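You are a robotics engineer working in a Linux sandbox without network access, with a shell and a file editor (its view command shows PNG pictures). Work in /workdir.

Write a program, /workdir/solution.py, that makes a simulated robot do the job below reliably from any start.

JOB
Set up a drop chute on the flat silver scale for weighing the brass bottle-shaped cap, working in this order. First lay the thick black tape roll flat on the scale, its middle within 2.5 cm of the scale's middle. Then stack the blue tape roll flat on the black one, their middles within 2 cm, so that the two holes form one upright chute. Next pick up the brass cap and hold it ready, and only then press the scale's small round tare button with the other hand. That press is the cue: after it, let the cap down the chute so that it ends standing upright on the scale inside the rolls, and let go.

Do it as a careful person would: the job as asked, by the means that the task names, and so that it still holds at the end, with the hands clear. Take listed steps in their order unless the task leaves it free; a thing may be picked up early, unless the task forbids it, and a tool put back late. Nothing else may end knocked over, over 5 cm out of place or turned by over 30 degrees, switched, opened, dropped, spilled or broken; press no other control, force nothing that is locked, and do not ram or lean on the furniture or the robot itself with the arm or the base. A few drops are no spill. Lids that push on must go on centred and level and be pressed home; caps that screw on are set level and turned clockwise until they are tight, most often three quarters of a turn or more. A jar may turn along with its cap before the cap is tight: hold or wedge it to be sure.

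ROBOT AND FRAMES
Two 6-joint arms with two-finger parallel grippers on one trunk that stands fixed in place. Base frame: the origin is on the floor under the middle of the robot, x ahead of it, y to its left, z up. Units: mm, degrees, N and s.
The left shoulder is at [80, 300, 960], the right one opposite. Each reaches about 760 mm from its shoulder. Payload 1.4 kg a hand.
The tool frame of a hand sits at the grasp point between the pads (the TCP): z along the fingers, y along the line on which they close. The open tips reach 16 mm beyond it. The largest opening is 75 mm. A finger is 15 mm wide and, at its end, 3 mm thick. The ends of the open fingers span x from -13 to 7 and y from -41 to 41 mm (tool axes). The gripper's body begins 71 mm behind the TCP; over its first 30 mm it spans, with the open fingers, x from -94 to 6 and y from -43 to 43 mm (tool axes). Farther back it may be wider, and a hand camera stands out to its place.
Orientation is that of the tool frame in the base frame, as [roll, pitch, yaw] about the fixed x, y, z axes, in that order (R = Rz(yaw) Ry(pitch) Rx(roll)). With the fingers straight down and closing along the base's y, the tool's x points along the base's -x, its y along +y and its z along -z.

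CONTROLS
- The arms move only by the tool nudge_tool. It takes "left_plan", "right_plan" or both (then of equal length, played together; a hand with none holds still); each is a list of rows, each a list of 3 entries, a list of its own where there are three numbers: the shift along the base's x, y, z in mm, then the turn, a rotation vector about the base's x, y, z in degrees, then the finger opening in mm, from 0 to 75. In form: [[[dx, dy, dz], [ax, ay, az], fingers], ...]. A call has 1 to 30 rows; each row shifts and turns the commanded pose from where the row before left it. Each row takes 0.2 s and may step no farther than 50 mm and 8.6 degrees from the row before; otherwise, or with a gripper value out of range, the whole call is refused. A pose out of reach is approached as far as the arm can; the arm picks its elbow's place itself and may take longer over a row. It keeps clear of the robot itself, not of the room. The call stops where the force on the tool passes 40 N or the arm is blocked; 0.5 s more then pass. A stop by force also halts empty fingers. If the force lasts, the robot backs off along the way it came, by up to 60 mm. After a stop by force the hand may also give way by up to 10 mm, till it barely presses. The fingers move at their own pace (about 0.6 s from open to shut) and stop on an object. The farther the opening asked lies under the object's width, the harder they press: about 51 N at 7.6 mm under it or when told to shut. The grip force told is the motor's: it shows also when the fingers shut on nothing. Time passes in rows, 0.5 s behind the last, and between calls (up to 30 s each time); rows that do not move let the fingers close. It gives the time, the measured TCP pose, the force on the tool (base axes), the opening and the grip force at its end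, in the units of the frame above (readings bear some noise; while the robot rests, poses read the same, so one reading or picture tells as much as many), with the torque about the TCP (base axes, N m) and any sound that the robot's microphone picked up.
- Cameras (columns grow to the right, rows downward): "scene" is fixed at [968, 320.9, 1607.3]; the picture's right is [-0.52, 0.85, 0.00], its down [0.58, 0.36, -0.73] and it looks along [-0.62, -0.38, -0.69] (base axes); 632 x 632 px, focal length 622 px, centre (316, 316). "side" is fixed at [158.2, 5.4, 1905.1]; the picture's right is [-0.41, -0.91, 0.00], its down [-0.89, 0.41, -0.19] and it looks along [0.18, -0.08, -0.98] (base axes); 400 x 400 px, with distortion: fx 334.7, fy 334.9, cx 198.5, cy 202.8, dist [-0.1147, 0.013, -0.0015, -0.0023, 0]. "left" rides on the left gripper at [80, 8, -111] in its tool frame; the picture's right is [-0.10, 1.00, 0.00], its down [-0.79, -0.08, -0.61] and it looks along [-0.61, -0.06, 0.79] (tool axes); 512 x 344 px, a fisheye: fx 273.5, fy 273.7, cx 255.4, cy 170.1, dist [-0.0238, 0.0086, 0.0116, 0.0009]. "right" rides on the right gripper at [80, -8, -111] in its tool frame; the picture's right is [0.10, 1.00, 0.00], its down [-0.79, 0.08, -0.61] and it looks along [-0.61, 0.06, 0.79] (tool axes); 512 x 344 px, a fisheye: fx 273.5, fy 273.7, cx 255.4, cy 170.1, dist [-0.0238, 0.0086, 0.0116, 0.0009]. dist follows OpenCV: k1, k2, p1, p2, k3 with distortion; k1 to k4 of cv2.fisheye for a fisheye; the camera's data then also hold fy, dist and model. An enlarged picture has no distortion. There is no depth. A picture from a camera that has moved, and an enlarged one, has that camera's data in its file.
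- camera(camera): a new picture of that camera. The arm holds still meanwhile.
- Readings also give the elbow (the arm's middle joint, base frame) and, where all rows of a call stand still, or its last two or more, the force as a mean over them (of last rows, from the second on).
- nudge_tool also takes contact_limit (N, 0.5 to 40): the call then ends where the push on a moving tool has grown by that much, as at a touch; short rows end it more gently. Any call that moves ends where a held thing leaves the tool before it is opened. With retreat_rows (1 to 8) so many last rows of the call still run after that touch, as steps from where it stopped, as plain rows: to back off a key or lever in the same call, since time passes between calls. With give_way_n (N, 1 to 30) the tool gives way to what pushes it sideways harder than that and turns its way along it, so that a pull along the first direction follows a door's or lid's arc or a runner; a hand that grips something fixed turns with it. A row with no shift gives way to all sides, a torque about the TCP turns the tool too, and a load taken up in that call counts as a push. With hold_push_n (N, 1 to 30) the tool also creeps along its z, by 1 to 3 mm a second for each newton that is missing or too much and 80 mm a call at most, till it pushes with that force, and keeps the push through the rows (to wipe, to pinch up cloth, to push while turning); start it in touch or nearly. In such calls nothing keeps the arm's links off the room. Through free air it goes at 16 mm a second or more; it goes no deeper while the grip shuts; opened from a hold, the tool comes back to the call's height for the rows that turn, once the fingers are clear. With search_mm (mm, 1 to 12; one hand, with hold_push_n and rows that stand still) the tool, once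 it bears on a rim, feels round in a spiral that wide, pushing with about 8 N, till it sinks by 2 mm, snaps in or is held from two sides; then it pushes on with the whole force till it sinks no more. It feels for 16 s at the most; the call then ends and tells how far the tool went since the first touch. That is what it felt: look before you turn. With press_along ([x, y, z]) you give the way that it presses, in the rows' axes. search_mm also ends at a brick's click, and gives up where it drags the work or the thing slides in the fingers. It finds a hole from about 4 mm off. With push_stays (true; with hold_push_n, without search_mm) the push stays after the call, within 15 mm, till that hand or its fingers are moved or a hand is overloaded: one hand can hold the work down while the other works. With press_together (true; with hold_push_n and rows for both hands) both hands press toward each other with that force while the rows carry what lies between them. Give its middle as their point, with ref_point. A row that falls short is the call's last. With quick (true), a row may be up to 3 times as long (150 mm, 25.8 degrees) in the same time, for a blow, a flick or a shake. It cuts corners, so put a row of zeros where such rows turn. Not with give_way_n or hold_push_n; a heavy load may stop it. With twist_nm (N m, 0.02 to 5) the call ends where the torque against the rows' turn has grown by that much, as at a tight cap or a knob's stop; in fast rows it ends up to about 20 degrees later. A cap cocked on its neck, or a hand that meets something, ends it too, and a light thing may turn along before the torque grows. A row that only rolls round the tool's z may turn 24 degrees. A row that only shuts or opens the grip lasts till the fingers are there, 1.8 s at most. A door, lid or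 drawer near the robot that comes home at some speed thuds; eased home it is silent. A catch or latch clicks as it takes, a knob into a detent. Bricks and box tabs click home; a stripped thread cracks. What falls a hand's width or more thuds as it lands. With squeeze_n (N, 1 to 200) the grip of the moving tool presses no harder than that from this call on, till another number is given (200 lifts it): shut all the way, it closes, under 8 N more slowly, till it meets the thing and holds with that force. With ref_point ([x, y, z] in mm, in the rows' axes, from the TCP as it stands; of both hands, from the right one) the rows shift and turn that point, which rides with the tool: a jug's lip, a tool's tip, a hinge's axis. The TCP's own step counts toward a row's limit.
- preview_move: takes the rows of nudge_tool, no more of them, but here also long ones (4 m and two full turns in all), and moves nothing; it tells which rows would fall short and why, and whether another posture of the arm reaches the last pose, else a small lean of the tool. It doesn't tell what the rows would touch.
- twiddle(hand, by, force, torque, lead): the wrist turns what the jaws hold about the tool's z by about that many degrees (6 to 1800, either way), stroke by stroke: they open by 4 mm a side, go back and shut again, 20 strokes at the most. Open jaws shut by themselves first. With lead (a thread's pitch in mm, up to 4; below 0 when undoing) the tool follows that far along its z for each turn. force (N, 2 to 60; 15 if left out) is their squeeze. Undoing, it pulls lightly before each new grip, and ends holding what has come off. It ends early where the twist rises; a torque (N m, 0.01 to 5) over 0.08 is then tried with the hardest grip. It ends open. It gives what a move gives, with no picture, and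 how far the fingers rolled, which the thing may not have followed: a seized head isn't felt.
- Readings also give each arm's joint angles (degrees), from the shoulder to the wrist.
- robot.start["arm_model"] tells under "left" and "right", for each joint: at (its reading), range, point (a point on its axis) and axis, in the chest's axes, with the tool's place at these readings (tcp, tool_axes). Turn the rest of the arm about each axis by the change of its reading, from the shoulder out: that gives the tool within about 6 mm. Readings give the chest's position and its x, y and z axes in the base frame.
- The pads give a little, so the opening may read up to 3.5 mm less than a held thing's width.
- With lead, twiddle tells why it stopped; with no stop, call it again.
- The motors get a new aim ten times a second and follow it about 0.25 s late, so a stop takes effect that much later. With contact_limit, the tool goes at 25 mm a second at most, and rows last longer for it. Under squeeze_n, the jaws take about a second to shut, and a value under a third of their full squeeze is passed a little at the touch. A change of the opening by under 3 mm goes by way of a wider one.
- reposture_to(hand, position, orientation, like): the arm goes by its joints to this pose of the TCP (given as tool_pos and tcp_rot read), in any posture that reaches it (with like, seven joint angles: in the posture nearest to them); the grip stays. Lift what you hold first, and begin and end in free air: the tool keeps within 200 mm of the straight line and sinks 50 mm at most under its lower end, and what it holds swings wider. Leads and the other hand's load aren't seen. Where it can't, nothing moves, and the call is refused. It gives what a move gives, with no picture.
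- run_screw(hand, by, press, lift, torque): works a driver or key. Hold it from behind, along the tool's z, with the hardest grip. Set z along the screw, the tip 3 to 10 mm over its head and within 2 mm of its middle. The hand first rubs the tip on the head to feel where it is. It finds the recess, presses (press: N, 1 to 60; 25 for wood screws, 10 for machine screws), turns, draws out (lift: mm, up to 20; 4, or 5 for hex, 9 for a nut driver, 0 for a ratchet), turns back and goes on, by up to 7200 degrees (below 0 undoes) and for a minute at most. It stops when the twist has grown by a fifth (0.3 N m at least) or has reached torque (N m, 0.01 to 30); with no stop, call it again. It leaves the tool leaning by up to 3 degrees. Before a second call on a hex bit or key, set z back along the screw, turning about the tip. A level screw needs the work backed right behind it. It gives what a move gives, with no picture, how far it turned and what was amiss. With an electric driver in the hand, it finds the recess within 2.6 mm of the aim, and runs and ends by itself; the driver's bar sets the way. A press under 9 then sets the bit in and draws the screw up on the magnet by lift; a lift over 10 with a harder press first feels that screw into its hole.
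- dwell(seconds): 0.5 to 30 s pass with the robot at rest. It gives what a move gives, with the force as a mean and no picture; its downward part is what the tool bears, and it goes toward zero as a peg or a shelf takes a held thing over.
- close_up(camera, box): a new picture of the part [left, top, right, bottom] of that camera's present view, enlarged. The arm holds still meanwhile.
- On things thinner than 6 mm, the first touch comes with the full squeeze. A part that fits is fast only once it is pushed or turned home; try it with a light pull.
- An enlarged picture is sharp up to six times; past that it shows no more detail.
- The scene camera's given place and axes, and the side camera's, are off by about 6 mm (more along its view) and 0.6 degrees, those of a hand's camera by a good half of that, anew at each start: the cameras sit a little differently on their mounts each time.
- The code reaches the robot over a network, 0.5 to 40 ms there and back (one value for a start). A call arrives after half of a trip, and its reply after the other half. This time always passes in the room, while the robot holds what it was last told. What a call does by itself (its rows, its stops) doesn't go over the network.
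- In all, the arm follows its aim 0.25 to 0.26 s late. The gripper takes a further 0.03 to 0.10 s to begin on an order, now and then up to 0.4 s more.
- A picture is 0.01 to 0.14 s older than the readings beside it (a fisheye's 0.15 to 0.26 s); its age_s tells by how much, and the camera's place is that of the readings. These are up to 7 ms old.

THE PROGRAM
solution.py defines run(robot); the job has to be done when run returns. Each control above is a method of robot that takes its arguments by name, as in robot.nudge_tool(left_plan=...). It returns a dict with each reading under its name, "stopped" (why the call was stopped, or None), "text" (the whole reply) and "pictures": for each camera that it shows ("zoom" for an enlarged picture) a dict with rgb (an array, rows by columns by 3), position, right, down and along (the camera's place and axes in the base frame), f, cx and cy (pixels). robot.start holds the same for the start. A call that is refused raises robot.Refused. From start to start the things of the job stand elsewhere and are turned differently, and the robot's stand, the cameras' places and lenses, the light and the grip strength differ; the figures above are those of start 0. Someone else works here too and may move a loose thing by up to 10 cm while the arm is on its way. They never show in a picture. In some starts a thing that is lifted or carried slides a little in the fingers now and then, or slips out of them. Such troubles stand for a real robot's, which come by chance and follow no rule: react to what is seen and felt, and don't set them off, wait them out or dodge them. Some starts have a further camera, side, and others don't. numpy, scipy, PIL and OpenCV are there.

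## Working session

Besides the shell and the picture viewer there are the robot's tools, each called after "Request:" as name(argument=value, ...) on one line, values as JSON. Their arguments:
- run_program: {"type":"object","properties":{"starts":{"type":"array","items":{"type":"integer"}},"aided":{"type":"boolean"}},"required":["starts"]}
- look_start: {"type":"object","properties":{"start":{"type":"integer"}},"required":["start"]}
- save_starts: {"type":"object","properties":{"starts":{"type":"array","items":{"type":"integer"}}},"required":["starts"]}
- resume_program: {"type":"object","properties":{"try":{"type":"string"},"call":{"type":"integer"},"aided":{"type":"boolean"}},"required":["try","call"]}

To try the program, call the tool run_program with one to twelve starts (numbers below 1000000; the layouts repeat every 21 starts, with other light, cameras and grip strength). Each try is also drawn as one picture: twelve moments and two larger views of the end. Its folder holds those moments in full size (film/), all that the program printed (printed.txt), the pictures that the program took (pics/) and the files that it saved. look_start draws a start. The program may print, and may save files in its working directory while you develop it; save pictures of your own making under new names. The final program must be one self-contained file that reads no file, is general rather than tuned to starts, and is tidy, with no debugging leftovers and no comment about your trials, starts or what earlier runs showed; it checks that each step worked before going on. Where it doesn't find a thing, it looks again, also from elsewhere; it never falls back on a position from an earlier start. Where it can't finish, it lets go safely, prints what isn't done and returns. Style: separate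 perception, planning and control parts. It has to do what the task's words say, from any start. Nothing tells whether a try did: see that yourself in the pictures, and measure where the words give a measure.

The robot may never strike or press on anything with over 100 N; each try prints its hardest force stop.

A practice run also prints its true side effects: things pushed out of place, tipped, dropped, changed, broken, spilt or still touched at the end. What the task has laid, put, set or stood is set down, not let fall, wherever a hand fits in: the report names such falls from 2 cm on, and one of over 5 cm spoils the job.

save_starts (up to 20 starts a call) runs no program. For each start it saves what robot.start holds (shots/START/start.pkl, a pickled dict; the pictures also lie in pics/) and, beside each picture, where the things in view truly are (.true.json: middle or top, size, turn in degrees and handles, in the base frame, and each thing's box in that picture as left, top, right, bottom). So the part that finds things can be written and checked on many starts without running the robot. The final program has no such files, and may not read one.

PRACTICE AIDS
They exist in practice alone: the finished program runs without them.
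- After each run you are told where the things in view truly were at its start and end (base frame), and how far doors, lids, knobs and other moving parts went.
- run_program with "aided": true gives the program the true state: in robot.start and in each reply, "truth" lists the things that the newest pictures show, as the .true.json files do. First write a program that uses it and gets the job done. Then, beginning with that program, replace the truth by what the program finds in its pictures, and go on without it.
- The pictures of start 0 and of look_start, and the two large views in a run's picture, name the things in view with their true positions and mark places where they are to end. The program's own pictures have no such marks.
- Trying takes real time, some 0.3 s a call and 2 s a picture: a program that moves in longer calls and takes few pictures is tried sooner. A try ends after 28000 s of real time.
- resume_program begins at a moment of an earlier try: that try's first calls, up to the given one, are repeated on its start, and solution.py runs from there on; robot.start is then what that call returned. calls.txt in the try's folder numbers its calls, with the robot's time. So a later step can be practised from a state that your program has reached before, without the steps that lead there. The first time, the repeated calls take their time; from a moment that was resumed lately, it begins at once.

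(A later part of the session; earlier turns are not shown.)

```bash
cd /workdir && cat src/b_perception.py
```

```text
# =============================================================================
# Perception
# =============================================================================

TILE = 80.0
BENCH_TILES = np.array([(x, y, 0.0) for x in np.arange(320, 881, TILE) for y in np.arange(-640, 641, TILE)])


class View:
    """One picture with its camera.  The camera's pose may be replaced by a better one."""

    def __init__(self, picture):
        self.rgb = np.asarray(picture["rgb"], np.float32) / 255
        self.pose = self.told = Pose(picture["position"], Rotation.from_matrix(
            np.c_[picture["right"], picture["down"], picture["along"]]).as_matrix())
        self.focal = np.array([picture["f"], picture.get("fy", picture["f"])])
        self.centre = np.array([picture["cx"], picture["cy"]]) - 0.5
        self.model, self.dist = picture.get("model"), picture.get("dist")
        self.size = np.array(self.rgb.shape[1::-1])
        self.hidden = np.zeros(self.rgb.shape[:2], np.uint8)
        self._blurred = {}

    def at(self, pose):
        view = copy.copy(self)
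        view.pose = pose
        return view

    def project(self, points):
        x, y, z = np.moveaxis(self.pose.to_local(points), -1, 0)
        if self.model == "fisheye":
            r = np.hypot(x, y) + 1e-9
            angle = np.minimum(np.arctan2(r, z), 1.4)
            gain = angle * np.polyval([*self.dist[::-1], 1], angle ** 2) / r
            a, b = x * gain, y * gain
        else:
            a, b = np.clip(np.stack([x, y]) / np.maximum(z, 1.0), -5, 5)
            if self.model:
                k1, k2, p1, p2, k3 = self.dist
                r2 = np.minimum(a * a + b * b, 1.5)
                gain = np.polyval([k3, k2, k1, 1], r2)
                a, b = (a * gain + 2 * p1 * a * b + p2 * (r2 + 2 * a * a),
                        b * gain + 2 * p2 * a * b + p1 * (r2 + 2 * b * b))
        return np.stack([a, b], -1) * self.focal + self.centre

    def blurred(self, sigma):
        if sigma not in self._blurred:
            self._blurred[sigma] = cv2.GaussianBlur(self.rgb, (0, 0), sigma)
        return self._blurred[sigma]

    def shows(self, pixels, border=3):
        """Which pixels lie in the picture and are not covered by the robot."""
        inside = ((pixels >= border) & (pixels <= self.size - 1 - border)).all(-1)
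        u, v = np.moveaxis(np.clip(pixels, 0, self.size - 1).astype(int), -1, 0)
        return inside & (self.hidden[v, u] == 0)

    def hide(self, parts, margin):
        """Mark the picture as covered by these convex clouds of points, and by a margin (mm) more."""
        for points in parts:
            points = points[self.pose.to_local(points)[:, 2] > 10]
            if len(points) > 2:
                hull = cv2.convexHull(np.round(self.project(points)).astype(np.int32))
                farthest = points[np.linalg.norm(points - self.pose.p, axis=1).argmax()]
                cv2.fillConvexPoly(self.hidden, hull, 1)
                cv2.polylines(self.hidden, [hull], True, 1, int(2 * margin * self.pixels_per_mm(farthest)) + 2)

    def pixels_per_mm(self, point):
        return np.linalg.norm(self.project(point + self.pose.R[:, 0]) - self.project(point))


def sample(image, pixels):
    """Bilinear samples of an image at an array of pixels with two or more leading axes."""
    grid = pixels.reshape(pixels.shape[0], -1, 2).astype(np.float32)
    values = cv2.remap(image, grid, None, cv2.INTER_LINEAR, borderMode=cv2.BORDER_REPLICATE)
    return values.reshape(pixels.shape[:-1] + image.shape[2:])


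def blocks(thing, points, eye):
    """For each point, whether the thing stands between it and the eye."""
    ways, lengths = unit(eye - points), np.linalg.norm(eye - points, axis=1)
    nearest = ((thing.middle - points) * ways).sum(1)
    near = np.linalg.norm(points + nearest[:, None] * ways - thing.middle, axis=1) < thing.shape.size
    first = np.maximum(nearest - thing.shape.size, 2.0)[near]
    last = np.minimum(nearest + thing.shape.size, lengths)[near]
    steps = first[:, None] + (last - first)[:, None] * np.linspace(0, 1, 24) ** 1.4
    inside = thing.distance(points[near, None] + steps[..., None] * ways[near, None]) < -0.7
    near[near] = inside.any(1) & (last > first)
    return near


class Edges:
    """The edge probes of a thing that a view should show, with their places in the picture."""

    def __init__(self, view, thing, others=(), part=None):
        eye = thing.pose.to_local(view.pose.p)
        rows = (part or thing.shape.edges)(eye)
        if thing.shape.hides_itself:
            rows = rows[~blocks(thing, thing.pose.to_world(rows[:, :3]), view.pose.p)]
        points = thing.pose.to_world(rows[:, :3])
        pixels = view.project(points)
        seen = view.shows(pixels)
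        for other in others:
            seen &= ~blocks(other, points, view.pose.p)
            pair, beyond = {type(thing.shape), type(other.shape)}, points + 900 * unit(points - view.pose.p)
            if pair == {Cap, StartButton}:                      # brass against yellow
                rows[blocks(other, beyond, view.pose.p), 6:] = ANY
            elif pair == {Cap, Roll} and thing.shape is CAP:    # the cap's foot against tan card
                seen &= ~(blocks(other, beyond, view.pose.p) & (rows[:, 2] < 1))
        self.share = seen.sum() / max(len(seen), 1)
        self.points, self.pixels, self.colours = points[seen], pixels[seen], rows[seen, 6:]
        self.along = unit(view.project(self.points + rows[seen, 3:6] @ thing.pose.R.T) - self.pixels)
        self.inward = self.along[:, ::-1] * [1, -1]
        self.enough = self.share >= 0.2 and len(self.points) >= 16

    def contrast(self, step):
        """Strength of each probe's edge, from the colour step across it (probes on axis -2)."""
        signed = (step * self.colours).sum(-1)
        return np.where(self.colours.any(1), signed, 0.6 * np.linalg.norm(step, axis=-1))

    def match(self, view, reach, grain):
        """For each probe: how far inward the picture's edge lies (in grains of pixels), and its weight."""
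        offsets = np.arange(-reach - 1.5, reach + 1.51, 0.5)
        grid = self.pixels + grain * (offsets[:, None, None, None] * self.inward
                                      + np.array([-1.5, 0, 1.5])[:, None, None] * self.along)
        profile = sample(view.blurred(0.7 * round(grain)), grid).mean(1)
        strength = self.contrast(profile[4:] - profile[:-4])
        offsets = offsets[2:-2]
        peaks = (strength[1:-1] >= strength[:-2]) & (strength[1:-1] > strength[2:])
        merit = np.sqrt(np.maximum(strength[1:-1], 0)) * np.exp(-(offsets[1:-1, None] / reach) ** 2) * peaks
        best, probe = merit.argmax(0) + 1, np.arange(len(self.points))
        before, peak, after = (strength[best + k, probe] for k in (-1, 0, 1))
        shift = 0.25 * (after - before) / np.maximum(2 * peak - before - after, 1e-6)
        weight = np.clip((peak - 0.012) / 0.05, 0, 1) * (merit.max(0) > 0)
        return offsets[best] + np.clip(shift, -0.5, 0.5), weight

    def slopes(self, view):
        """How each probe's pixel moves per mm along the base axes: probes by 3 by 2."""
        return view.project(self.points[:, None] + np.eye(3)) - self.pixels[:, None]

    def scores(self, view, shifts, grain):
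        """How well the outline suits the picture, blurred to a grain, after each shift (mm)."""
        pixels = self.pixels + np.einsum("sk,nkp->snp", shifts, self.slopes(view))
        image, gap = view.blurred(0.7 * grain), grain * self.inward
        strength = self.contrast(sample(image, pixels + gap) - sample(image, pixels - gap))
        shown = view.shows(pixels)
        return (np.tanh(strength / 0.06) * shown).sum(1) / (shown.sum(1) + 0.25 * len(self.points) / self.share)


def has_its_colour(view, thing, others):
    points = thing.pose.to_world(thing.shape.patch(thing.pose.to_local(view.pose.p)))
    pixels = view.project(points)
    shown = view.shows(pixels)
    for other in others:
        shown &= ~blocks(other, points, view.pose.p)
    red, _, blue = sample(view.blurred(0.7), pixels[None])[0].T
    warmth = (red - blue) / (red + blue + 0.04)
    low, high = thing.shape.warmth
    return shown.sum() < 4 or np.mean(((warmth > low) & (warmth < high))[shown]) > 0.45


class Sighting:
    """A thing moved until its edges lie on a picture's.

    The thing's expected pose has the given covariance; the fit begins at the shift seed.
    share tells how much of its edges is in view, support how much of that the picture bears out.
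    About an offset from the fitted pose the picture tells: rows @ offset = misses, give or take one.
    """

    def __init__(self, view, expected, covariance, others, seed=(0, 0, 0)):
        self.thing, self.support, self.share = expected, 0.0, 0.0
        offset = covariance[:, :3] @ np.linalg.solve(covariance[:3, :3], seed)
        firmness = np.linalg.inv(covariance)
        grain = max(1.0, 0.6 * view.pixels_per_mm(expected.middle))
        for span in (5.0, 3.8, 2.8, 2.1, 1.7, 1.5):
            self.thing = expected.moved(offset[:3], offset[3:])
            edges = Edges(view, self.thing, others)
            if not edges.enough:
                return
            misses, weights = edges.match(view, span + 1, grain)
            pull = np.einsum("nkp,np->nk", edges.slopes(view), edges.inward) / grain
            rows = np.c_[pull, np.radians(np.cross(edges.points - self.thing.pose.p, pull))]
            step = np.zeros(6)
            for tolerance in np.geomspace(span, max(0.8, span / 4), 4):
                trust = 0.5 * np.sqrt(weights) / (1 + ((misses - rows @ step) / tolerance) ** 2)
                weighted = rows * trust[:, None]
                step = np.linalg.solve(weighted.T @ weighted + firmness,
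                                       weighted.T @ (trust * misses) - firmness @ offset)
            offset = offset + step
        packed = np.linalg.qr(np.c_[weighted, trust * misses], mode="r")[:6]
        self.rows, self.misses, self.share = packed[:, :6], packed[:, 6], edges.share
        if has_its_colour(view, self.thing, others):
            self.support = float(np.mean(weights * (np.abs(misses - rows @ step) < 1.15)))

    @property
    def merit(self):
        """The support, marked down where little of the thing is in view."""
        return self.support * min(self.share / 0.7, 1.0)


def square_grid(half, step):
    line = np.arange(-np.ceil(half / step), np.ceil(half / step) + 1) * step
    return np.stack(np.meshgrid(line, line), -1).reshape(-1, 2)


def slide(view, thing, reach, others):
    """Slide a thing across the line of sight by up to reach (mm); give the shift that suits best."""
    scale = view.pixels_per_mm(thing.middle)
    grain = float(np.clip(round(max(1.3, reach / 20) * scale), 1, 8))
    sight = unit(thing.middle - view.pose.p)
    across = unit(np.cross(sight, view.pose.R[:, 1]))
    shifts = square_grid(reach, max(grain / scale, reach / 20)) @ [across, np.cross(sight, across)]
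    best = (-np.inf, np.zeros(3))
    for farther in (-0.4 * reach, 0.0, 0.4 * reach):
        edges = Edges(view, thing.moved(farther * sight), others)
        if edges.enough:
            scores = edges.scores(view, shifts, grain) - 0.04 * ((shifts ** 2).sum(1) + farther ** 2) / reach ** 2
            if scores.max() > best[0]:
                best = (scores.max(), shifts[scores.argmax()] + farther * sight)
    return best[1]


def track(view, expected, covariance, others):
    """The best sighting of a thing near where it is expected; None if that place doesn't show."""
    edges = Edges(view, expected, others)
    if not edges.enough:
        return None
    close = Sighting(view, expected, covariance + spread(1.5, 1.5, 0.8, 0.8), others)
    if close.support > 0.8 or edges.share < 0.35:
        return close
    reach = min(20 + 2.5 * np.sqrt(np.linalg.eigvalsh(covariance[:3, :3])[-1]), 90)
    wide = Sighting(view, expected, covariance + spread(8, 8, 3, 3), others, slide(view, expected, reach, others))
    return wide if wide.support > close.support + 0.1 else close


def sweep(view, stances, others, places):
    """Try a thing around each place of the bench in each stance (at x = y = 0); give the best fits."""
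    shape = stances[0].shape
    step = 5.0 if shape is SCALE else 3.2
    shifts = square_grid(TILE / 2, step) @ np.eye(2, 3)
    found = []
    for place in places:
        if view.shows(view.project(shifts[::20] + place + (BENCH_Z + shape.height / 2) * UP)).any():
            grain = float(np.clip(round(1.2 * step * view.pixels_per_mm(place + BENCH_Z * UP)) / 2, 1, 8))
            for thing in (stance.moved(place) for stance in stances):
                edges = Edges(view, thing, (), getattr(shape, "outline", None))
                if edges.enough:
                    scores = edges.scores(view, shifts, grain)
                    found.append((scores.max(), thing.moved(shifts[scores.argmax()])))
    best = []
    for _, thing in sorted(found, key=lambda entry: -entry[0]):
        if (len(best) < 6 and all(np.linalg.norm(thing.middle - other.middle) > 12 for other in best)
                and all(other.distance(thing.middle) > 0 for other in others)
                and has_its_colour(view, thing, others) and Edges(view, thing, others).share > 0.35):
            best.append(thing)
    return best


def search(view, stances, others, near=None):
    """The poses in which a picture may show a thing: anywhere on the bench, or only near a point."""
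    places = BENCH_TILES
    if near is not None:
        places = places[np.linalg.norm((places - near)[:, :2], axis=1) < 210]
    candidates = sweep(view, stances, others, places)
    if stances[0].shape is SCALE:
        candidates += [thing.moved(0, 180 * UP) for thing in candidates]
    sightings = [Sighting(view, thing, spread(8, 5, 1, 6), others) for thing in candidates]
    return [sighting.thing for sighting in sightings if sighting.merit > 0.4]


def agreement(views, thing, others):
    """How far these views together speak for (above 0) or against a thing's being about here."""
    sightings = [track(view, thing, spread(5, 3, 2, 3), others) for view in views]
    return sum((sighting.support - 0.4) * max(sighting.share, 0.3) for sighting in sightings if sighting)
```

```bash
cd /workdir && cat src/c_world.py
```

```text
SIDES = {"left": 1, "right": -1}
OTHER = {"left": "right", "right": "left"}
FIXED_CAMERAS = ("scene", "side")
SEEN = 0.5          # least support for a thing to count as seen where it is expected
SURE = 0.65         # least support for it to count as seen elsewhere


def gradient(function, at, indices):
    """Derivative of a pose (as shift and turn) with respect to some of its arguments."""
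    here, slopes = function(at), np.zeros((6, len(at)))
    for k in indices:
        nudged = at.copy()
        nudged[k] += 0.01
        slopes[:, k] = here.offset_to(function(nudged)) / 0.01
    return slopes


class World:
    """One Gaussian estimate of the cameras' and arms' errors and of where the things are.

    An arm's error is an offset of each joint (zeroed at its rest pose), a shift at either end, a
    play that changes as it moves, and the seat of its camera.  A thing's pose is kept in the
    base frame, or in the tool frame of the hand that holds it.  Things are known by their shapes.
    """
    REST = Pose([306.0, 300.0, 885.0], attitude(0, 0))
    ARM_ERRORS = ("joints", "ends", "play")
    PLAY = spread(0.9, 1.0, 0.3, 0.3)
    MODEL_ERROR = spread(0.3, 0.3, 0.3, 0.2)

    def __init__(self, start):
        self.mean, self.covariance, self.blocks = np.zeros(0), np.zeros((0, 0)), {}
        self.reading = start
        self.origins, self.holders, self.last_seen = {}, {}, {}
        chest = Pose(start["chest position"], np.transpose(start["chest axes"]))
        self.chains = {side: Chain(start["arm_model"][side], chest) for side in SIDES}
        self.rests = {side: self.chains[side].inverse((self.REST.p * [1, sign, 1])[None], self.REST.R[None])[0][0]
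                      for side, sign in SIDES.items()}
        for camera in FIXED_CAMERAS:
            self.reset(camera, spread(6, 10, 0.6, 0.6))
        for side in SIDES:
            self.reset((side, "joints"), np.diag(np.square([1.2, 1.2, 1.2, 3.0, 3.0, 3.0])))
            self.reset((side, "ends"), np.diag(np.square([4.0, 4.0, 4.0, 2.0, 2.0, 2.0])))
            self.reset((side, "play"), self.PLAY)
            self.reset(side, spread(2.5, 2.5, 0.4, 0.4))

    # ---- the estimate's bookkeeping

    def reset(self, key, covariance):
        """Begin a block of the estimate anew, at zero."""
        if key not in self.blocks:
            self.blocks[key] = len(self.mean) + np.arange(len(covariance))
            self.mean, self.covariance = (np.pad(a, (0, len(covariance))) for a in (self.mean, self.covariance))
        self.mean[self.blocks[key]] = 0
        self.fade(key, 0.0, covariance)

    def fade(self, key, keep, covariance):
        """Keep a share of what is known about a block, and add doubt."""
        block = self.blocks[key]
        self.mean[block] *= keep
        self.covariance[block] *= keep
        self.covariance[:, block] *= keep
        self.covariance[np.ix_(block, block)] += covariance

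    def part(self, key, state=None):
        return (self.mean if state is None else state)[self.blocks[key]]

    def depends_on(self, key):
        """The entries of the estimate on which the pose of a camera or a thing depends."""
        side = key if key in SIDES else self.holders.get(key)
        keys = [key] + ([(side, part) for part in self.ARM_ERRORS] if side else [])
        return {index for key in keys for index in self.blocks[key]}

    # ---- arms

    def note(self, reading):
        """Take in new readings; tell how far the hands have moved since the last."""
        before = {side: self.tool_reading(side) for side in SIDES}
        self.reading = reading
        ways = {side: np.linalg.norm(before[side].offset_to(self.tool_reading(side)) * [1, 1, 1, 4, 4, 4])
                for side in SIDES}
        for side, way in ways.items():
            keep = np.exp(-way / 200)
            self.fade((side, "play"), keep, (1 - keep ** 2) * self.PLAY)
            if self.load(side):
                self.fade(self.load(side), 1.0, (1 - keep) * spread(2, 2, 3, 3))
        return max(ways.values())

    def tool_reading(self, side):
        angles = self.reading[f"{side}_tcp_rot"]
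        return Pose(self.reading[f"{side}_tool_pos"], Rotation.from_euler("xyz", angles, degrees=True).as_matrix())

    def posture(self, side):
        return np.array(self.reading[f"{side}_joint angles"])[Chain.JOINTS]

    def opening(self, side):
        return self.reading[f"{side}_width"]

    def tool(self, side, state=None):
        """Where the hand truly is."""
        joints, ends, play = (self.part((side, part), state) for part in self.ARM_ERRORS)
        q, rest, read = self.posture(side), self.rests[side], self.tool_reading(side)
        p, R = self.chains[side].forward(np.array([q + joints, q, rest + joints, rest]))[:2]
        tool = Pose(read.p + p[0] - p[1] - p[2] + p[3] + ends[:3], R[0] @ R[1].T @ read.R)
        return tool.moved(play[:3], play[3:]) @ Pose(ends[3:])

    def postures_for(self, side, tools):
        """The joint readings at which the hand truly has these poses, and whether each is reached."""
        joints, ends, play = (self.part((side, part)) for part in self.ARM_ERRORS)
        chain, rest = self.chains[side], self.rests[side]
        shift = ends[:3] + play[:3] - chain.pose(rest + joints).p + chain.pose(rest).p
        q, reached = chain.inverse(np.array([tool.to_world(-ends[3:]) for tool in tools]) - shift,
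                                   turn(-play[3:]) @ np.array([tool.R for tool in tools]))
        return q - joints, reached

    def outline_parts(self, side, tool=None):
        """Convex clouds of points that cover an arm, its hand first: as it is, or with the hand at tool."""
        q = self.postures_for(side, [tool])[0][0] if tool else self.posture(side)
        hand, tool = Hand(self.opening(side)), tool or self.tool(side)
        joints = self.chains[side].forward(q)[2]
        links = [np.vstack([a + Chain.GIRTH, b + Chain.GIRTH]) for a, b in zip(joints[1:], joints[2:])]
        return [tool.to_world(part) for part in (*hand.convex_parts(), hand.CAMERA)] + links

    # ---- things

    def knows(self, shape):
        return shape in self.origins

    def pose(self, shape, state=None):
        offset = self.part(shape, state)
        pose = self.origins[shape].moved(offset[:3], offset[3:])
        return self.tool(self.holders[shape], state) @ pose if self.holders[shape] else pose

    def thing(self, shape):
        return Thing(shape, self.pose(shape))

    def things(self, but=()):
        return [self.thing(shape) for shape in self.origins if shape not in but]

    def load(self, side):
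        """The shape that a hand holds, or None."""
        return next((shape for shape in self.origins if self.holders[shape] == side), None)

    def put(self, thing, covariance):
        """Take a thing to lie here, whatever was thought before."""
        self.origins[thing.shape], self.holders[thing.shape] = thing.pose, None
        self.reset(thing.shape, covariance)

    @staticmethod
    def gaps(clouds, things):
        """For each cloud of points, its distance from the bench and these things."""
        return np.min([clouds[..., 2] - BENCH_Z] + [thing.distance(clouds) for thing in things], 0).min(1)

    def rested(self, thing, eye):
        """A thing seen from an eye, shifted along the line of sight to where it rests on something."""
        others, sight = self.things(), unit(thing.middle - eye)
        depths = np.arange(-40.0, 41.0)
        gaps = self.gaps(thing.hull + depths[:, None, None] * sight, others)
        thing = thing.moved(depths[np.argmin(np.abs(gaps) + 0.05 * np.abs(depths))] * sight)
        levels = [BENCH_Z] + [other.top[2] for other in others if other.distance(thing.hull).min() < 5]
        level = min(levels, key=lambda level: abs(level - thing.pose.p[2]))
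        if thing.pose.lean < 5 and abs(level - thing.pose.p[2]) < 8:
            return Thing(thing.shape, Pose([*thing.pose.p[:2], level], turn(bearing(thing.pose.R[:, 0]) * UP)))
        return thing

    def height_above_ground(self, shape):
        """How far a thing can sink before it meets the bench or another thing."""
        hulls = self.thing(shape).hull - np.arange(400.0)[:, None, None] * UP
        return float(np.argmax(self.gaps(hulls, self.things(but=[shape])) < 0.5))

    def forget(self, shape):
        if self.knows(shape):
            self.last_seen[shape] = self.thing(shape).middle
            del self.origins[shape]

    def take(self, shape, side):
        """A thing goes with this hand from now on."""
        def in_hand(state):
            return self.tool(side, state).inverse() @ self.pose(shape, state)

        change = np.eye(len(self.mean))
        change[self.blocks[shape]] = gradient(in_hand, self.mean, self.depends_on(shape) | self.depends_on(side))
        self.origins[shape], self.holders[shape] = in_hand(self.mean), side
        self.mean[self.blocks[shape]] = 0
        self.covariance = change @ self.covariance @ change.T
        self.fade(shape, 1.0, spread(2, 2, 2, 2))
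        self.fade((side, "play"), 1.0, spread(1, 2, 0.5, 0.1))

    def regrip(self, thing):
        """A held thing has shifted between the pads to this pose."""
        self.origins[thing.shape] = self.tool(self.holders[thing.shape]).inverse() @ thing.pose
        self.reset(thing.shape, spread(3, 3, 4, 4))

    # ---- pictures

    def camera(self, camera, told, state=None):
        """Where a camera truly is, given where it is told to be."""
        offset = self.part(camera, state)
        if camera in SIDES:
            seat = self.tool_reading(camera).inverse() @ told
            return self.tool(camera, state) @ seat.moved(offset[:3], offset[3:])
        return told.moved(offset[:3], offset[3:])

    def view(self, camera, picture):
        """A picture from the camera's true place, with the robot masked."""
        view = View(picture)
        view = view.at(self.camera(camera, view.told))
        for side in SIDES:
            parts = self.outline_parts(side)
            view.hide(parts[:Hand.PARTS] if side == camera else parts, 2.5 if side == camera else 10)
        return view

    def as_seen(self, camera, view, pose):
        """A pose that depends on the estimate, as it appears in a view whose camera is taken as given."""
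        return lambda state: view.pose @ self.camera(camera, view.told, state).inverse() @ pose(state)

    def weigh(self, sighting, seen, indices):
        """Correct the estimate by a sighting, unless the two are at odds; tell which."""
        state, rows = self.mean, sighting.rows
        for _ in range(2):
            slopes = rows @ gradient(seen, state, indices)
            miss = (sighting.misses - rows @ sighting.thing.pose.offset_to(seen(state))
                    + slopes @ (state - self.mean))
            noise = slopes @ self.covariance @ slopes.T + rows @ self.MODEL_ERROR @ rows.T + np.eye(6)
            gain = np.linalg.solve(noise, slopes @ self.covariance).T
            state = self.mean + gain @ miss
        if miss @ np.linalg.solve(noise, miss) > 35:
            return False
        self.mean, self.covariance = state, self.covariance - gain @ noise @ gain.T
        return True

    def sight(self, camera, view, shape):
        """Look for a thing near its expected place and learn from it.

        Gives its support: 0 if it isn't there, and None if the picture cannot tell.
        """
        view = view.at(self.camera(camera, view.told))
        seen = self.as_seen(camera, view, lambda state: self.pose(shape, state))
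        indices = self.depends_on(camera) | self.depends_on(shape)
        slopes = gradient(seen, self.mean, indices)
        thing, others = self.thing(shape), self.things(but=[shape])
        sighting = track(view, thing, slopes @ self.covariance @ slopes.T, others)
        if sighting is None:
            return None
        if sighting.support >= (SEEN if sighting.share > 0.45 else SURE):
            if self.weigh(sighting, seen, indices):
                return sighting.support
            large = shape.size * view.pixels_per_mm(thing.middle) > 50
            if sighting.merit > SURE and large and shape in LOOSE:
                self.fade(shape, 1.0, spread(6, 6, 8, 8) if self.holders[shape] else spread(20, 0.3, 0.2, 4))
                if self.weigh(sighting, seen, indices):
                    return sighting.support
        return 0.0 if Edges(view, thing, others).share > 0.45 else None

    def sight_swung(self, side, picture):
        """Look for a hand's load at all angles to which it may have swung between the pads."""
        shape, view = self.load(side), self.view(side, picture)
        thing, tool, others = self.thing(shape), self.tool(side), self.things(but=[shape])
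        pinch = Pose(tool.to_world(Hand.PINCH))
        swings = [pinch.moved(0, angle * tool.R[:, 1]) @ pinch.inverse() for angle in range(-96, 97, 8)]
        sightings = [Sighting(view, Thing(shape, swing @ thing.pose), spread(4, 4, 4, 4), others)
                     for swing in swings]
        best = max(sightings, key=lambda sighting: sighting.merit)
        if best.merit < SEEN:
            return False
        self.regrip(best.thing)
        return bool(self.sight(side, view, shape))

    def sight_fingers(self, side, picture):
        """Learn how a hand's camera sits from where it sees the fingers."""
        view = View(picture)
        view = view.at(self.camera(side, view.told))
        seen = self.as_seen(side, view, lambda state: self.tool(side, state))
        slopes = gradient(seen, self.mean, self.blocks[side])
        fingers = Thing(Hand(self.opening(side)), self.tool(side))
        sighting = track(view, fingers, slopes @ self.covariance @ slopes.T, [])
        if sighting and sighting.support >= SEEN:
            self.weigh(sighting, seen, self.blocks[side])

    def observe(self, camera, picture):
        """Learn from a picture; give the support of each thing whose place it shows."""
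        def prominence(shape):
            thing = self.thing(shape)
            return Edges(view, thing, self.things(but=[shape])).share ** 2 * view.pixels_per_mm(thing.middle)

        view = self.view(camera, picture)
        supports = {shape: self.sight(camera, view, shape) for shape in sorted(self.origins, key=prominence)[::-1]}
        return {shape: support for shape, support in supports.items() if support is not None}
```

```bash
cd /workdir && cat src/d_planning.py src/e_control.py
```

```text
# =============================================================================
# Planning
# =============================================================================

class Setback(Exception):
    """A step has not worked.  The job goes on from a fresh look."""


class Mishap(Setback):
    """A setback by chance, which is no reason to give up or to choose otherwise."""


class Grips:
    """The ways to take a thing or to touch a spot: tool poses in its frame, all facing along +x.

    The hand comes straight down by rise, with the fingers at the given opening.
    """

    def __init__(self, poses, opening, rise, widths=None):
        self.poses, self.opening, self.rise, self.widths = poses, opening, rise, widths


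def with_tip_at(tip, tilt):
    R = attitude(0, tilt)
    return Pose(np.asarray(tip) - R @ Hand.TIP, R)


def wall_pinches(roll):
    """One finger inside a roll and one outside, as deep as the pads fit against the curved wall."""
    poses = []
    for tilt, side in itertools.product(range(20, 71, 5), (1, -1)):
        slope, ahead = np.tan(np.radians(tilt)), 11 * np.cos(np.radians(tilt))
        depth = min(roll.height - 7, (34 - ahead) / slope, 30)
        tip = [(depth * slope - ahead) / 2, side * (roll.HOLE + roll.radius - 2) / 2, roll.height - depth]
        poses.append(with_tip_at(tip, tilt))
    return Grips(poses, 46, 50, (14, 27))


def neck_pinches():
    """The cap by its neck: nothing lower stays above the chute's rim."""
    return Grips([with_tip_at([1 + (tilt - 40) / 6, 0, 66.5], tilt) for tilt in range(30, 81, 5)], 40, 45, (9, 24))


def fingertip_touches():
    """The shut fingers with their lowest point on the spot."""
    poses, corners = [], np.array([Hand.TIP, Hand.TIP - [11, 0, 0]])
    for tilt, roll in itertools.product(range(20, 71, 5), (0, 40, -40, 80, -80)):
        R = attitude(0, tilt) @ turn([0, 0, roll])
        share = np.clip(0.5 - 1.2 * R[2, 0], 0, 1)
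        poses.append(Pose(-R @ (share * corners[0] + (1 - share) * corners[1]), R))
    return Grips(poses, 0, 40)


GRIPS = {BLACK_ROLL: wall_pinches(BLACK_ROLL), BLUE_ROLL: wall_pinches(BLUE_ROLL), CAP: neck_pinches()}
TOUCHES = fingertip_touches()


def facing(pose):
    """The azimuth towards which a hand at this pose faces."""
    return bearing(pose.R[:, 1]) - 90


def axis_frame(pose):
    """The frame of a round thing, without the turn about its own axis."""
    return Pose(pose.p, turn(unit(np.cross(UP, pose.R[:, 2])) * pose.lean))


def free_spots(world, shape, homes):
    """Places of the bench with good room for a thing, on the lines between places where things have stood."""
    others = world.things(but=[shape])
    spots = {tuple(np.round(a + share * (b - a)))
             for a, b in itertools.combinations(homes, 2) for share in (0, 0.2, 0.4, 0.6, 0.8, 1)}
    return [spot for spot in np.array(sorted(spots))
            if all(other.distance(shape.hull + spot).min() > 20 for other in others)]


class Planner:
    """Chooses poses and paths for one hand, among the things and the other arm.

    The other hand is where it is now, or at other_at.  A jitter above 0 varies the choices.
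    """
    BESIDE_BUTTONS = 370.0      # the bench is free this far to the sides of its start buttons

    def __init__(self, world, side, other_at=None):
        self.world, self.side, self.chain, self.other_at = world, side, world.chains[side], other_at
        self.jitter, self.dice = 0.0, np.random.default_rng(0)

    def other_arm(self):
        parts = self.world.outline_parts(OTHER[self.side], self.other_at)
        links = [np.linspace(part[:8], part[8:], 8).reshape(-1, 3) for part in parts[Hand.PARTS + 2:]]
        return cKDTree(np.vstack(parts[:Hand.PARTS + 2] + links))

    def free_span(self):
        """The least and greatest y between which no other equipment stands."""
        ys = [thing.pose.p[1] + sign * (self.BESIDE_BUTTONS if thing.shape in FIXTURES else 110)
              for thing in self.world.things() for sign in (1, -1)]
        return min(ys + [-430]), max(ys + [430])

    def rooms(self, tools, q, opening, but=(), load=None):
        """Free room (mm) at each pose, between each part of the hand and each obstacle.

        Near the fingertips, whose place is known best, less room counts as enough.
        """
        p, R = np.array([tool.p for tool in tools]), np.array([tool.R for tool in tools])
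        fingers = Hand(opening).finger_points()
        clouds = [(fingers, np.interp(fingers[:, 2], [-50, -10], [0, 8])),
                  (np.vstack([Hand.BODY, Hand.WRIST, Hand.CAMERA]), 0.0)]
        if load is not None:
            clouds.append((load, 0.0))
        things, (right, left), rooms, coarse = self.world.things(but), self.free_span(), [], []
        for cloud, allowance in clouds:
            points = cloud @ R.transpose(0, 2, 1) + p[:, None]
            rooms += [(thing.distance(points) + allowance).min(1) for thing in things]
            rooms.append((points[..., 2] - BENCH_Z + allowance).min(1))
            rooms.append(np.minimum(left - points[..., 1], points[..., 1] - right).min(1))
            coarse.append(points[:, ::5])
        joints = self.chain.forward(q)[2]
        forearm = np.linspace(joints[:, 2], joints[:, 4], 6, axis=1)
        other = self.other_arm()
        rooms.append(other.query(np.concatenate(coarse, 1), distance_upper_bound=150)[0].min(1) - 40)
        rooms.append(other.query(forearm, distance_upper_bound=200)[0].min(1) - 70)
        return np.transpose(rooms)

    def costs(self, tools, opening, rise, but=()):
        """How tight each pose and the one rise above it are, for the joints and for room."""
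        costs = self.jitter * self.dice.random(len(tools))
        for lift in (0.0, rise):
            alive = np.flatnonzero(np.isfinite(costs))
            if len(alive):
                q, reached = self.world.postures_for(self.side, [tools[k].moved(lift * UP) for k in alive])
                slack = np.where(reached, self.chain.slack(q), -1)
                costs[alive] += np.where(slack > 2, np.exp(-slack / 4) + 0.02 * ((q[:, 4] - 90) / 45) ** 2, np.inf)
        alive = np.flatnonzero(np.isfinite(costs))
        for lift in (0.0, rise / 3) if len(alive) else ():
            lifted = [tools[k].moved(lift * UP) for k in alive]
            rooms = self.rooms(lifted, self.world.postures_for(self.side, lifted)[0], opening, but)
            costs[alive] += np.where(rooms.min(1) > 4, np.exp(-np.maximum(rooms, 0) / 6).sum(1), np.inf)
        return costs

    def is_free(self, tool, opening, but=()):
        """Whether the hand still fits at a pose that was chosen earlier."""
        return self.rooms([tool], self.world.postures_for(self.side, [tool])[0], opening, but).min() > 0

    def options(self, frame, poses, opening, rise, but=()):
        """For each of these poses in a frame: the cost and the tool pose at its best azimuth."""
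        azimuths = bearing(frame.p - self.chain.shoulder) + np.arange(-70, 71, 7)
        tools = [frame @ Pose([0, 0, 0], turn(azimuth * UP)) @ pose for pose in poses for azimuth in azimuths]
        costs = self.costs(tools, opening, rise, but).reshape(len(poses), -1)
        return costs.min(1), [tools[k * len(azimuths) + best] for k, best in enumerate(costs.argmin(1))]

    def pick(self, shape, pose, spot, rise):
        """The cost and tool pose of the best grip on a thing at a pose that also serves to set it on a spot."""
        grips = GRIPS[shape]
        costs, tools = self.options(axis_frame(pose), grips.poses, grips.opening, grips.rise, [shape])
        costs += self.options(Pose(spot), grips.poses, grips.opening, rise, [shape])[0]
        costs += [0.05 * ((180 - grip.lean - 35) / 30) ** 2 for grip in grips.poses]
        return costs.min(), tools[costs.argmin()]

    def pick_lying_cap(self):
        """The cost and tool pose of the best pinch across the neck of the cap as it lies."""
        cap = self.world.pose(CAP)
        neck, axis = cap.to_world(CAP.NECK_MIDDLE), cap.R[:, 2]
        attitudes = [turn(roll * axis) @ attitude(bearing(sign * axis), tilt)
                     for sign in (1, -1) for tilt in range(-40, 57, 4) for roll in range(-40, 41, 8)]
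        tools = [Pose(neck - R @ Hand.PINCH, R) for R in attitudes]
        costs = self.costs(tools, GRIPS[CAP].opening, 60, [CAP])
        costs += [0.2 * (1 + R[:, 2] @ axis) + 2 * R[2, 1] ** 2 for R in attitudes]
        return costs.min(), tools[costs.argmin()]

    def dangle(self):
        """A pose near the present one from which a loosely held cap hangs as it is best set down."""
        here = self.world.tool(self.side).p
        inward = heading(bearing(self.chain.shoulder - here))
        poses = [Pose(here + way * inward, attitude(bearing(-inward), 45)) for way in range(0, 200, 20)]
        costs = self.costs([pose.moved(-70 * UP) for pose in poses], CAP.NECK * 2, 70, [CAP])
        return poses[(costs + 0.05 * np.arange(len(poses))).argmin()]

    def grip(self, azimuth=0.0, lean=0.0):
        """The hand's pose, facing azimuth, when its load stands on the origin and leans forward by lean."""
        shape = self.world.load(self.side)
        grip = self.world.pose(shape).inverse() @ self.world.tool(self.side)
        stand = Pose(shape.radius * abs(np.sin(np.radians(lean))) * UP,
                     turn(azimuth * UP) @ turn([0, lean, 0]) @ turn(-facing(grip) * UP))
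        return stand @ grip

    def place(self, spot, rise, most_lean):
        """The cost of the best way to stand the load on a spot, with the azimuth and lean for its grip."""
        shape, leans = self.world.load(self.side), np.arange(-most_lean, most_lean + 1, 6)
        costs, tools = self.options(Pose(spot), [self.grip(0, lean) for lean in leans],
                                    GRIPS[shape].opening, rise, [shape])
        costs += np.abs(leans) / 6
        return costs.min(), facing(tools[costs.argmin()]), leans[costs.argmin()]

    def waits(self, point):
        """Poses at which the hand holds its load low beside a point and well clear, the handiest first."""
        shape = self.world.load(self.side)
        here, grip = self.world.thing(shape), self.grip()
        spots = [point + 40 * UP + reach * heading(angle)
                 for reach in (120, 160, 200, 260, 330) for angle in range(0, 360, 20)]
        spots.sort(key=lambda spot: np.linalg.norm(spot - here.pose.p) + 2 * np.linalg.norm(spot - point))
        tools = [Pose(spot, turn(bearing(spot - self.chain.shoulder) * UP)) @ grip for spot in spots]
        q, reached = self.world.postures_for(self.side, tools)
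        rooms = self.rooms(tools, q, self.world.opening(self.side), [shape], grip.to_local(shape.hull))
        good = reached & (self.chain.slack(q) > 4) & (rooms.min(1) > 25) & (rooms[:, -2:].min(1) > 45)
        front = min(thing.pose.p[0] for thing in self.world.things())
        return [tool for tool, spot, fits in zip(tools, spots, good) if fits and spot[0] > front - 10]

    def touch(self, point, but=()):
        """The cost and tool pose of the best way to put the fingertips on a point."""
        costs, tools = self.options(Pose(point), TOUCHES.poses, TOUCHES.opening, TOUCHES.rise, but)
        costs += [0.05 * ((180 - pose.lean - 35) / 30) ** 2 + 0.15 * abs(pose.R[2, 1]) for pose in TOUCHES.poses]
        return costs.min(), tools[costs.argmin()]

    def swing(self, start, goal):
        """Close-set poses from start to goal, going round the shoulder as the arm does."""
        pivot = Pose(self.chain.shoulder)
        start, goal = pivot.inverse() @ start, pivot.inverse() @ goal
        angle = bearing(goal.p) - bearing(start.p)
        rest = start.offset_to(Pose([0, 0, 0], turn(-angle * UP)) @ goal)
        count = int(max(np.linalg.norm(goal.p - start.p) / 10, abs(angle), np.linalg.norm(rest[3:]) / 2)) + 1
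        return [pivot @ Pose([0, 0, 0], turn(s * angle * UP)) @ start.moved(s * rest[:3], s * rest[3:])
                for s in np.linspace(0, 1, count + 1)]

    def route(self, goal):
        """The lowest path from here to goal that leaves good room, else the roomiest; None if all are tight."""
        start, shape = self.world.tool(self.side), self.world.load(self.side)
        load = start.to_local(self.world.thing(shape).hull) if shape else None
        best = (6.0, None)
        for rise, draw_in in itertools.product((None, 0, 25, 50, 80, 120, 170), (0, 60)):
            stops = [start, goal]
            if rise is not None:
                level = max(start.p[2], goal.p[2]) + rise
                stops[1:1] = [end.moved((level - end.p[2]) * UP
                                        + draw_in * heading(bearing(self.chain.shoulder - end.p))) for end in stops]
            path = [pose for a, b in zip(stops, stops[1:]) for pose in self.swing(a, b)]
            q, reached = self.world.postures_for(self.side, path)
            slack = self.chain.slack(q)
            if reached.all() and slack.min() > min(slack[0], slack[-1], 2) - 1:
                rooms = self.rooms(path, q, self.world.opening(self.side), [shape], load)
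                way = [np.linalg.norm([pose.p - end.p for pose in path], axis=1)[:, None] for end in (start, goal)]
                wanted = np.minimum(np.minimum(rooms[0] + 0.2 * way[0], rooms[-1] + 0.2 * way[1]), 25) - 2
                merit = 20 + (rooms - wanted).min()
                if merit >= 20:
                    return path
                if merit > best[0]:
                    best = (merit, path)
        return best[1]


# =============================================================================
# Control
# =============================================================================

STILL = np.zeros(6)
LIGHT_SQUEEZE, FULL_SQUEEZE = 6, 200


class Arm:
    """Moves one hand to true poses, and passes every reading on to the world."""
    MM_PER_DEGREE = 5.0

    def __init__(self, robot, world, side):
        self.robot, self.world, self.side = robot, world, side
        self.planner = Planner(world, side)
        self.opening, self.sounds = 75.0, ""

    @property
    def tool(self):
        return self.world.tool(self.side)

    def send(self, steps, **limits):
        """Run steps of six numbers each; a stop or a lost load is a setback."""
        rows = [[step[:3], step[3:], self.opening] for step in np.array(steps).tolist()]
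        for first in range(0, len(rows), 30):
            reply = self.robot.nudge_tool(**{f"{self.side}_plan": rows[first:first + 30]}, **limits)
            self.world.note(reply)
            self.sounds += str(reply.get("heard") or "")
            for side in SIDES:
                load = self.world.load(side)
                if load and self.world.opening(side) < GRIPS[load].widths[0] - 4:
                    self.world.forget(load)
                    raise Mishap(f"the {load.name} has slipped out of the fingers")
            if reply["stopped"]:
                raise Setback(f"the {self.side} hand was {reply['stopped']}")

    def follow(self, path, stride):
        """Go along a path of true poses, easing into and out of it, and come to rest."""
        q = self.world.postures_for(self.side, path)[0]
        poses = [Pose(*pose) for pose in zip(*self.planner.chain.forward(q)[:2])]
        legs = np.array([a.offset_to(b) for a, b in zip(poses, poses[1:])])
        turns = np.maximum(np.linalg.norm(legs[:, 3:], axis=1), np.abs(np.diff(q, axis=0)).max(1))
        ends = np.cumsum(np.maximum(np.linalg.norm(legs[:, :3], axis=1), self.MM_PER_DEGREE * turns) + 1e-6)
        for count in itertools.count(1):
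            paces = np.minimum(np.minimum(np.arange(1, count + 1), np.arange(count, 0, -1)), 4) * stride / 4
            if paces.sum() >= ends[-1]:
                break
        stops = [poses[0]]
        for mark in np.interp(np.cumsum(paces) * ends[-1] / paces.sum(), np.r_[0, ends], np.arange(len(poses))):
            k = min(int(mark), len(legs) - 1)
            stops.append(poses[k].moved(*((mark - k) * legs[k]).reshape(2, 3)))
        self.send([a.offset_to(b) for a, b in zip(stops, stops[1:])] + [STILL] * 3)

    def move(self, goal, stride=16.0):
        """Go a short, direct way."""
        self.follow(self.planner.swing(self.tool, goal), stride)

    def descend(self, goal, tolerance):
        """Come down to a pose by halves, and never back up: a reversal makes the soft joints jump."""
        for _ in range(9):
            miss = self.tool.offset_to(goal)
            height = -miss[2]
            if max(np.linalg.norm(miss[:2]), height, np.linalg.norm(miss[3:])) < tolerance:
                return
            self.move(goal.moved(min(height, max(height / 2 - 3, 0)) * UP))

    def travel(self, goal):
        """Go to a pose by a free way."""
        path = self.planner.route(goal)
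        if path is None:
            raise Setback(f"there is no free way for the {self.side} hand")
        self.follow(path, 24 if self.world.load(self.side) else 33)
        self.rise(goal.p[2])

    def rise(self, height):
        """Go straight up, as far as the arm reaches."""
        for _ in range(2):
            path = self.planner.swing(self.tool, Pose([*self.tool.p[:2], height], self.tool.R))
            q, reached = self.world.postures_for(self.side, path)
            slack = self.planner.chain.slack(q)
            count = np.cumprod(reached & (slack > min(slack[0], 2) - 1)).sum()
            if count > 1 and self.tool.p[2] < height - 9:
                self.follow(path[:count], 20)

    def push_down(self, point, newtons):
        """Press a point of the hand or its load straight down; give the share of the way that it went."""
        step = newtons * self.planner.chain.yielding(self.world.posture(self.side), point)
        before = self.tool.p[2]
        count = int(np.linalg.norm(step[:3]) / 8) + 1
        self.send([step / count] * count + [STILL] * 2)
        return (self.tool.p[2] - before) / step[2]

    def set_fingers(self, opening, **limits):
        if opening != self.opening or limits:
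            self.opening = float(opening)
            self.send([STILL] * 3, **limits)


class Eyes:
    """Takes pictures, and finds the things in them."""

    def __init__(self, robot, world):
        self.robot, self.world = robot, world
        self.fixed = [camera for camera in FIXED_CAMERAS if camera in robot.start["pictures"]]
        self.lenses = {camera: View(robot.start["pictures"][camera]) for camera in self.fixed}

    def picture(self, camera):
        """A new picture; for a hand's, the arms must have stopped creeping."""
        for _ in range(4 if camera in SIDES else 0):
            if self.world.note(self.robot.dwell(seconds=0.5)) < 2.0:
                break
        return self.robot.camera(camera=camera)["pictures"][camera]

    def pictures(self, *hands):
        return {camera: self.picture(camera) for camera in (*self.fixed, *hands)}

    def close_up(self, camera, view, point, radius):
        """An enlarged picture of what lies within radius of a point of a view."""
        half = np.clip(radius * view.pixels_per_mm(point), view.size.max() / 12, view.size.min() / 2)
        middle = np.clip(view.project(point), half, view.size - half)
        box = np.r_[np.ceil(middle - half), np.floor(middle + half)]
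        return self.robot.close_up(camera=camera, box=[int(side) for side in box])["pictures"]["zoom"]

    def look(self, camera):
        return self.world.observe(camera, self.picture(camera))

    def close_ups(self, thing):
        """An enlarged picture of a thing's place from each fixed camera."""
        return {camera: self.close_up(camera, lens.at(self.world.camera(camera, lens.told)),
                                      thing.middle, thing.shape.size + 40) for camera, lens in self.lenses.items()}

    def sees_closely(self, shape):
        pictures = self.close_ups(self.world.thing(shape))
        return any([self.world.observe(camera, picture).get(shape) for camera, picture in pictures.items()])

    def stances(self, shape, fallen):
        """How a thing may rest, as far as its outline tells: as it should, and as after a fall."""
        turns = {Scale: range(0, 180, 6), StartButton: range(0, 90, 15)}.get(type(shape), [0])
        levels = [BENCH_Z] + [thing.top[2] for thing in self.world.things()
                              if thing.shape is BLACK_ROLL and shape is BLUE_ROLL]
        yield [Thing(shape, Pose(level * UP, turn(angle * UP))) for angle in turns for level in levels]
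        if fallen and shape is CAP:
            yield [Thing(CAP, Pose((BENCH_Z + CAP.radius) * UP - 39 * heading(angle), turn(90 * heading(angle + 90))))
                   for angle in np.arange(0.0, 360, 15)]
        elif fallen and isinstance(shape, Roll):
            yield [Thing(shape, Pose((BENCH_Z + lean) * UP, turn(lean * heading(angle))))
                   for lean in (15, 30) for angle in np.arange(0.0, 360, 45)]

    def find(self, shape, pictures, fallen=False, near=None):
        """Search pictures for a thing, and check the place on which they agree best in an enlarged one."""
        views = {camera: self.world.view(camera, picture) for camera, picture in pictures.items()}
        others = self.world.things()
        for camera, view in views.items():
            likely = [self.world.rested(thing, view.pose.p) for stances in self.stances(shape, fallen)
                      for thing in search(view, stances, others, near)]
            ratings = {thing: agreement(views.values(), thing, others) for thing in likely}
            likely = sorted((thing for thing in likely if ratings[thing] > 0), key=ratings.get, reverse=True)
            while likely:
                here = [thing for thing in likely if np.linalg.norm(thing.middle - likely[0].middle) < 30]
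                likely = [thing for thing in likely if thing not in here]
                zoom = self.world.view(camera, self.close_up(camera, view, here[0].middle, shape.size + 30))
                totals = {thing: ratings[thing] + 2 * agreement([zoom], thing, others) for thing in here}
                best = max(here, key=totals.get)
                if totals[best] > 0.5:
                    self.world.put(best, spread(12, 3, 4, 4) if best.pose.lean else spread(12, 0.3, 0.1, 4))
                    self.world.sight(camera, zoom, shape)
                    return True
        return False

    def find_cap_in(self, roll, pictures):
        """Too little shows of a cap inside a roll for a search: try each way in which it can rest there."""
        views = {camera: self.world.view(camera, picture)
                 for camera, picture in {**pictures, **self.close_ups(roll)}.items()}
        caps = [Thing(CAP, Pose(roll.pose.p + way * heading(angle) + CAP.radius * np.sin(np.radians(lean)) * UP,
                                turn(lean * heading(angle + 90))))
                for lean, way, step in [(0, 0, 360), (0, 13, 60), (44, -22, 20), (56, -24, 20)]
                for angle in np.arange(0.0, 360, step)]
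        ratings = {cap: agreement(views.values(), cap, self.world.things()) for cap in caps}
        best = max(caps, key=ratings.get)
        if ratings[best] > 0.2:
            self.world.put(best, spread(5, 2, 6, 6) if best.pose.lean else spread(6, 0.3, 0.1, 0.1))
            for camera, view in views.items():
                self.world.sight(camera, view, CAP)
```

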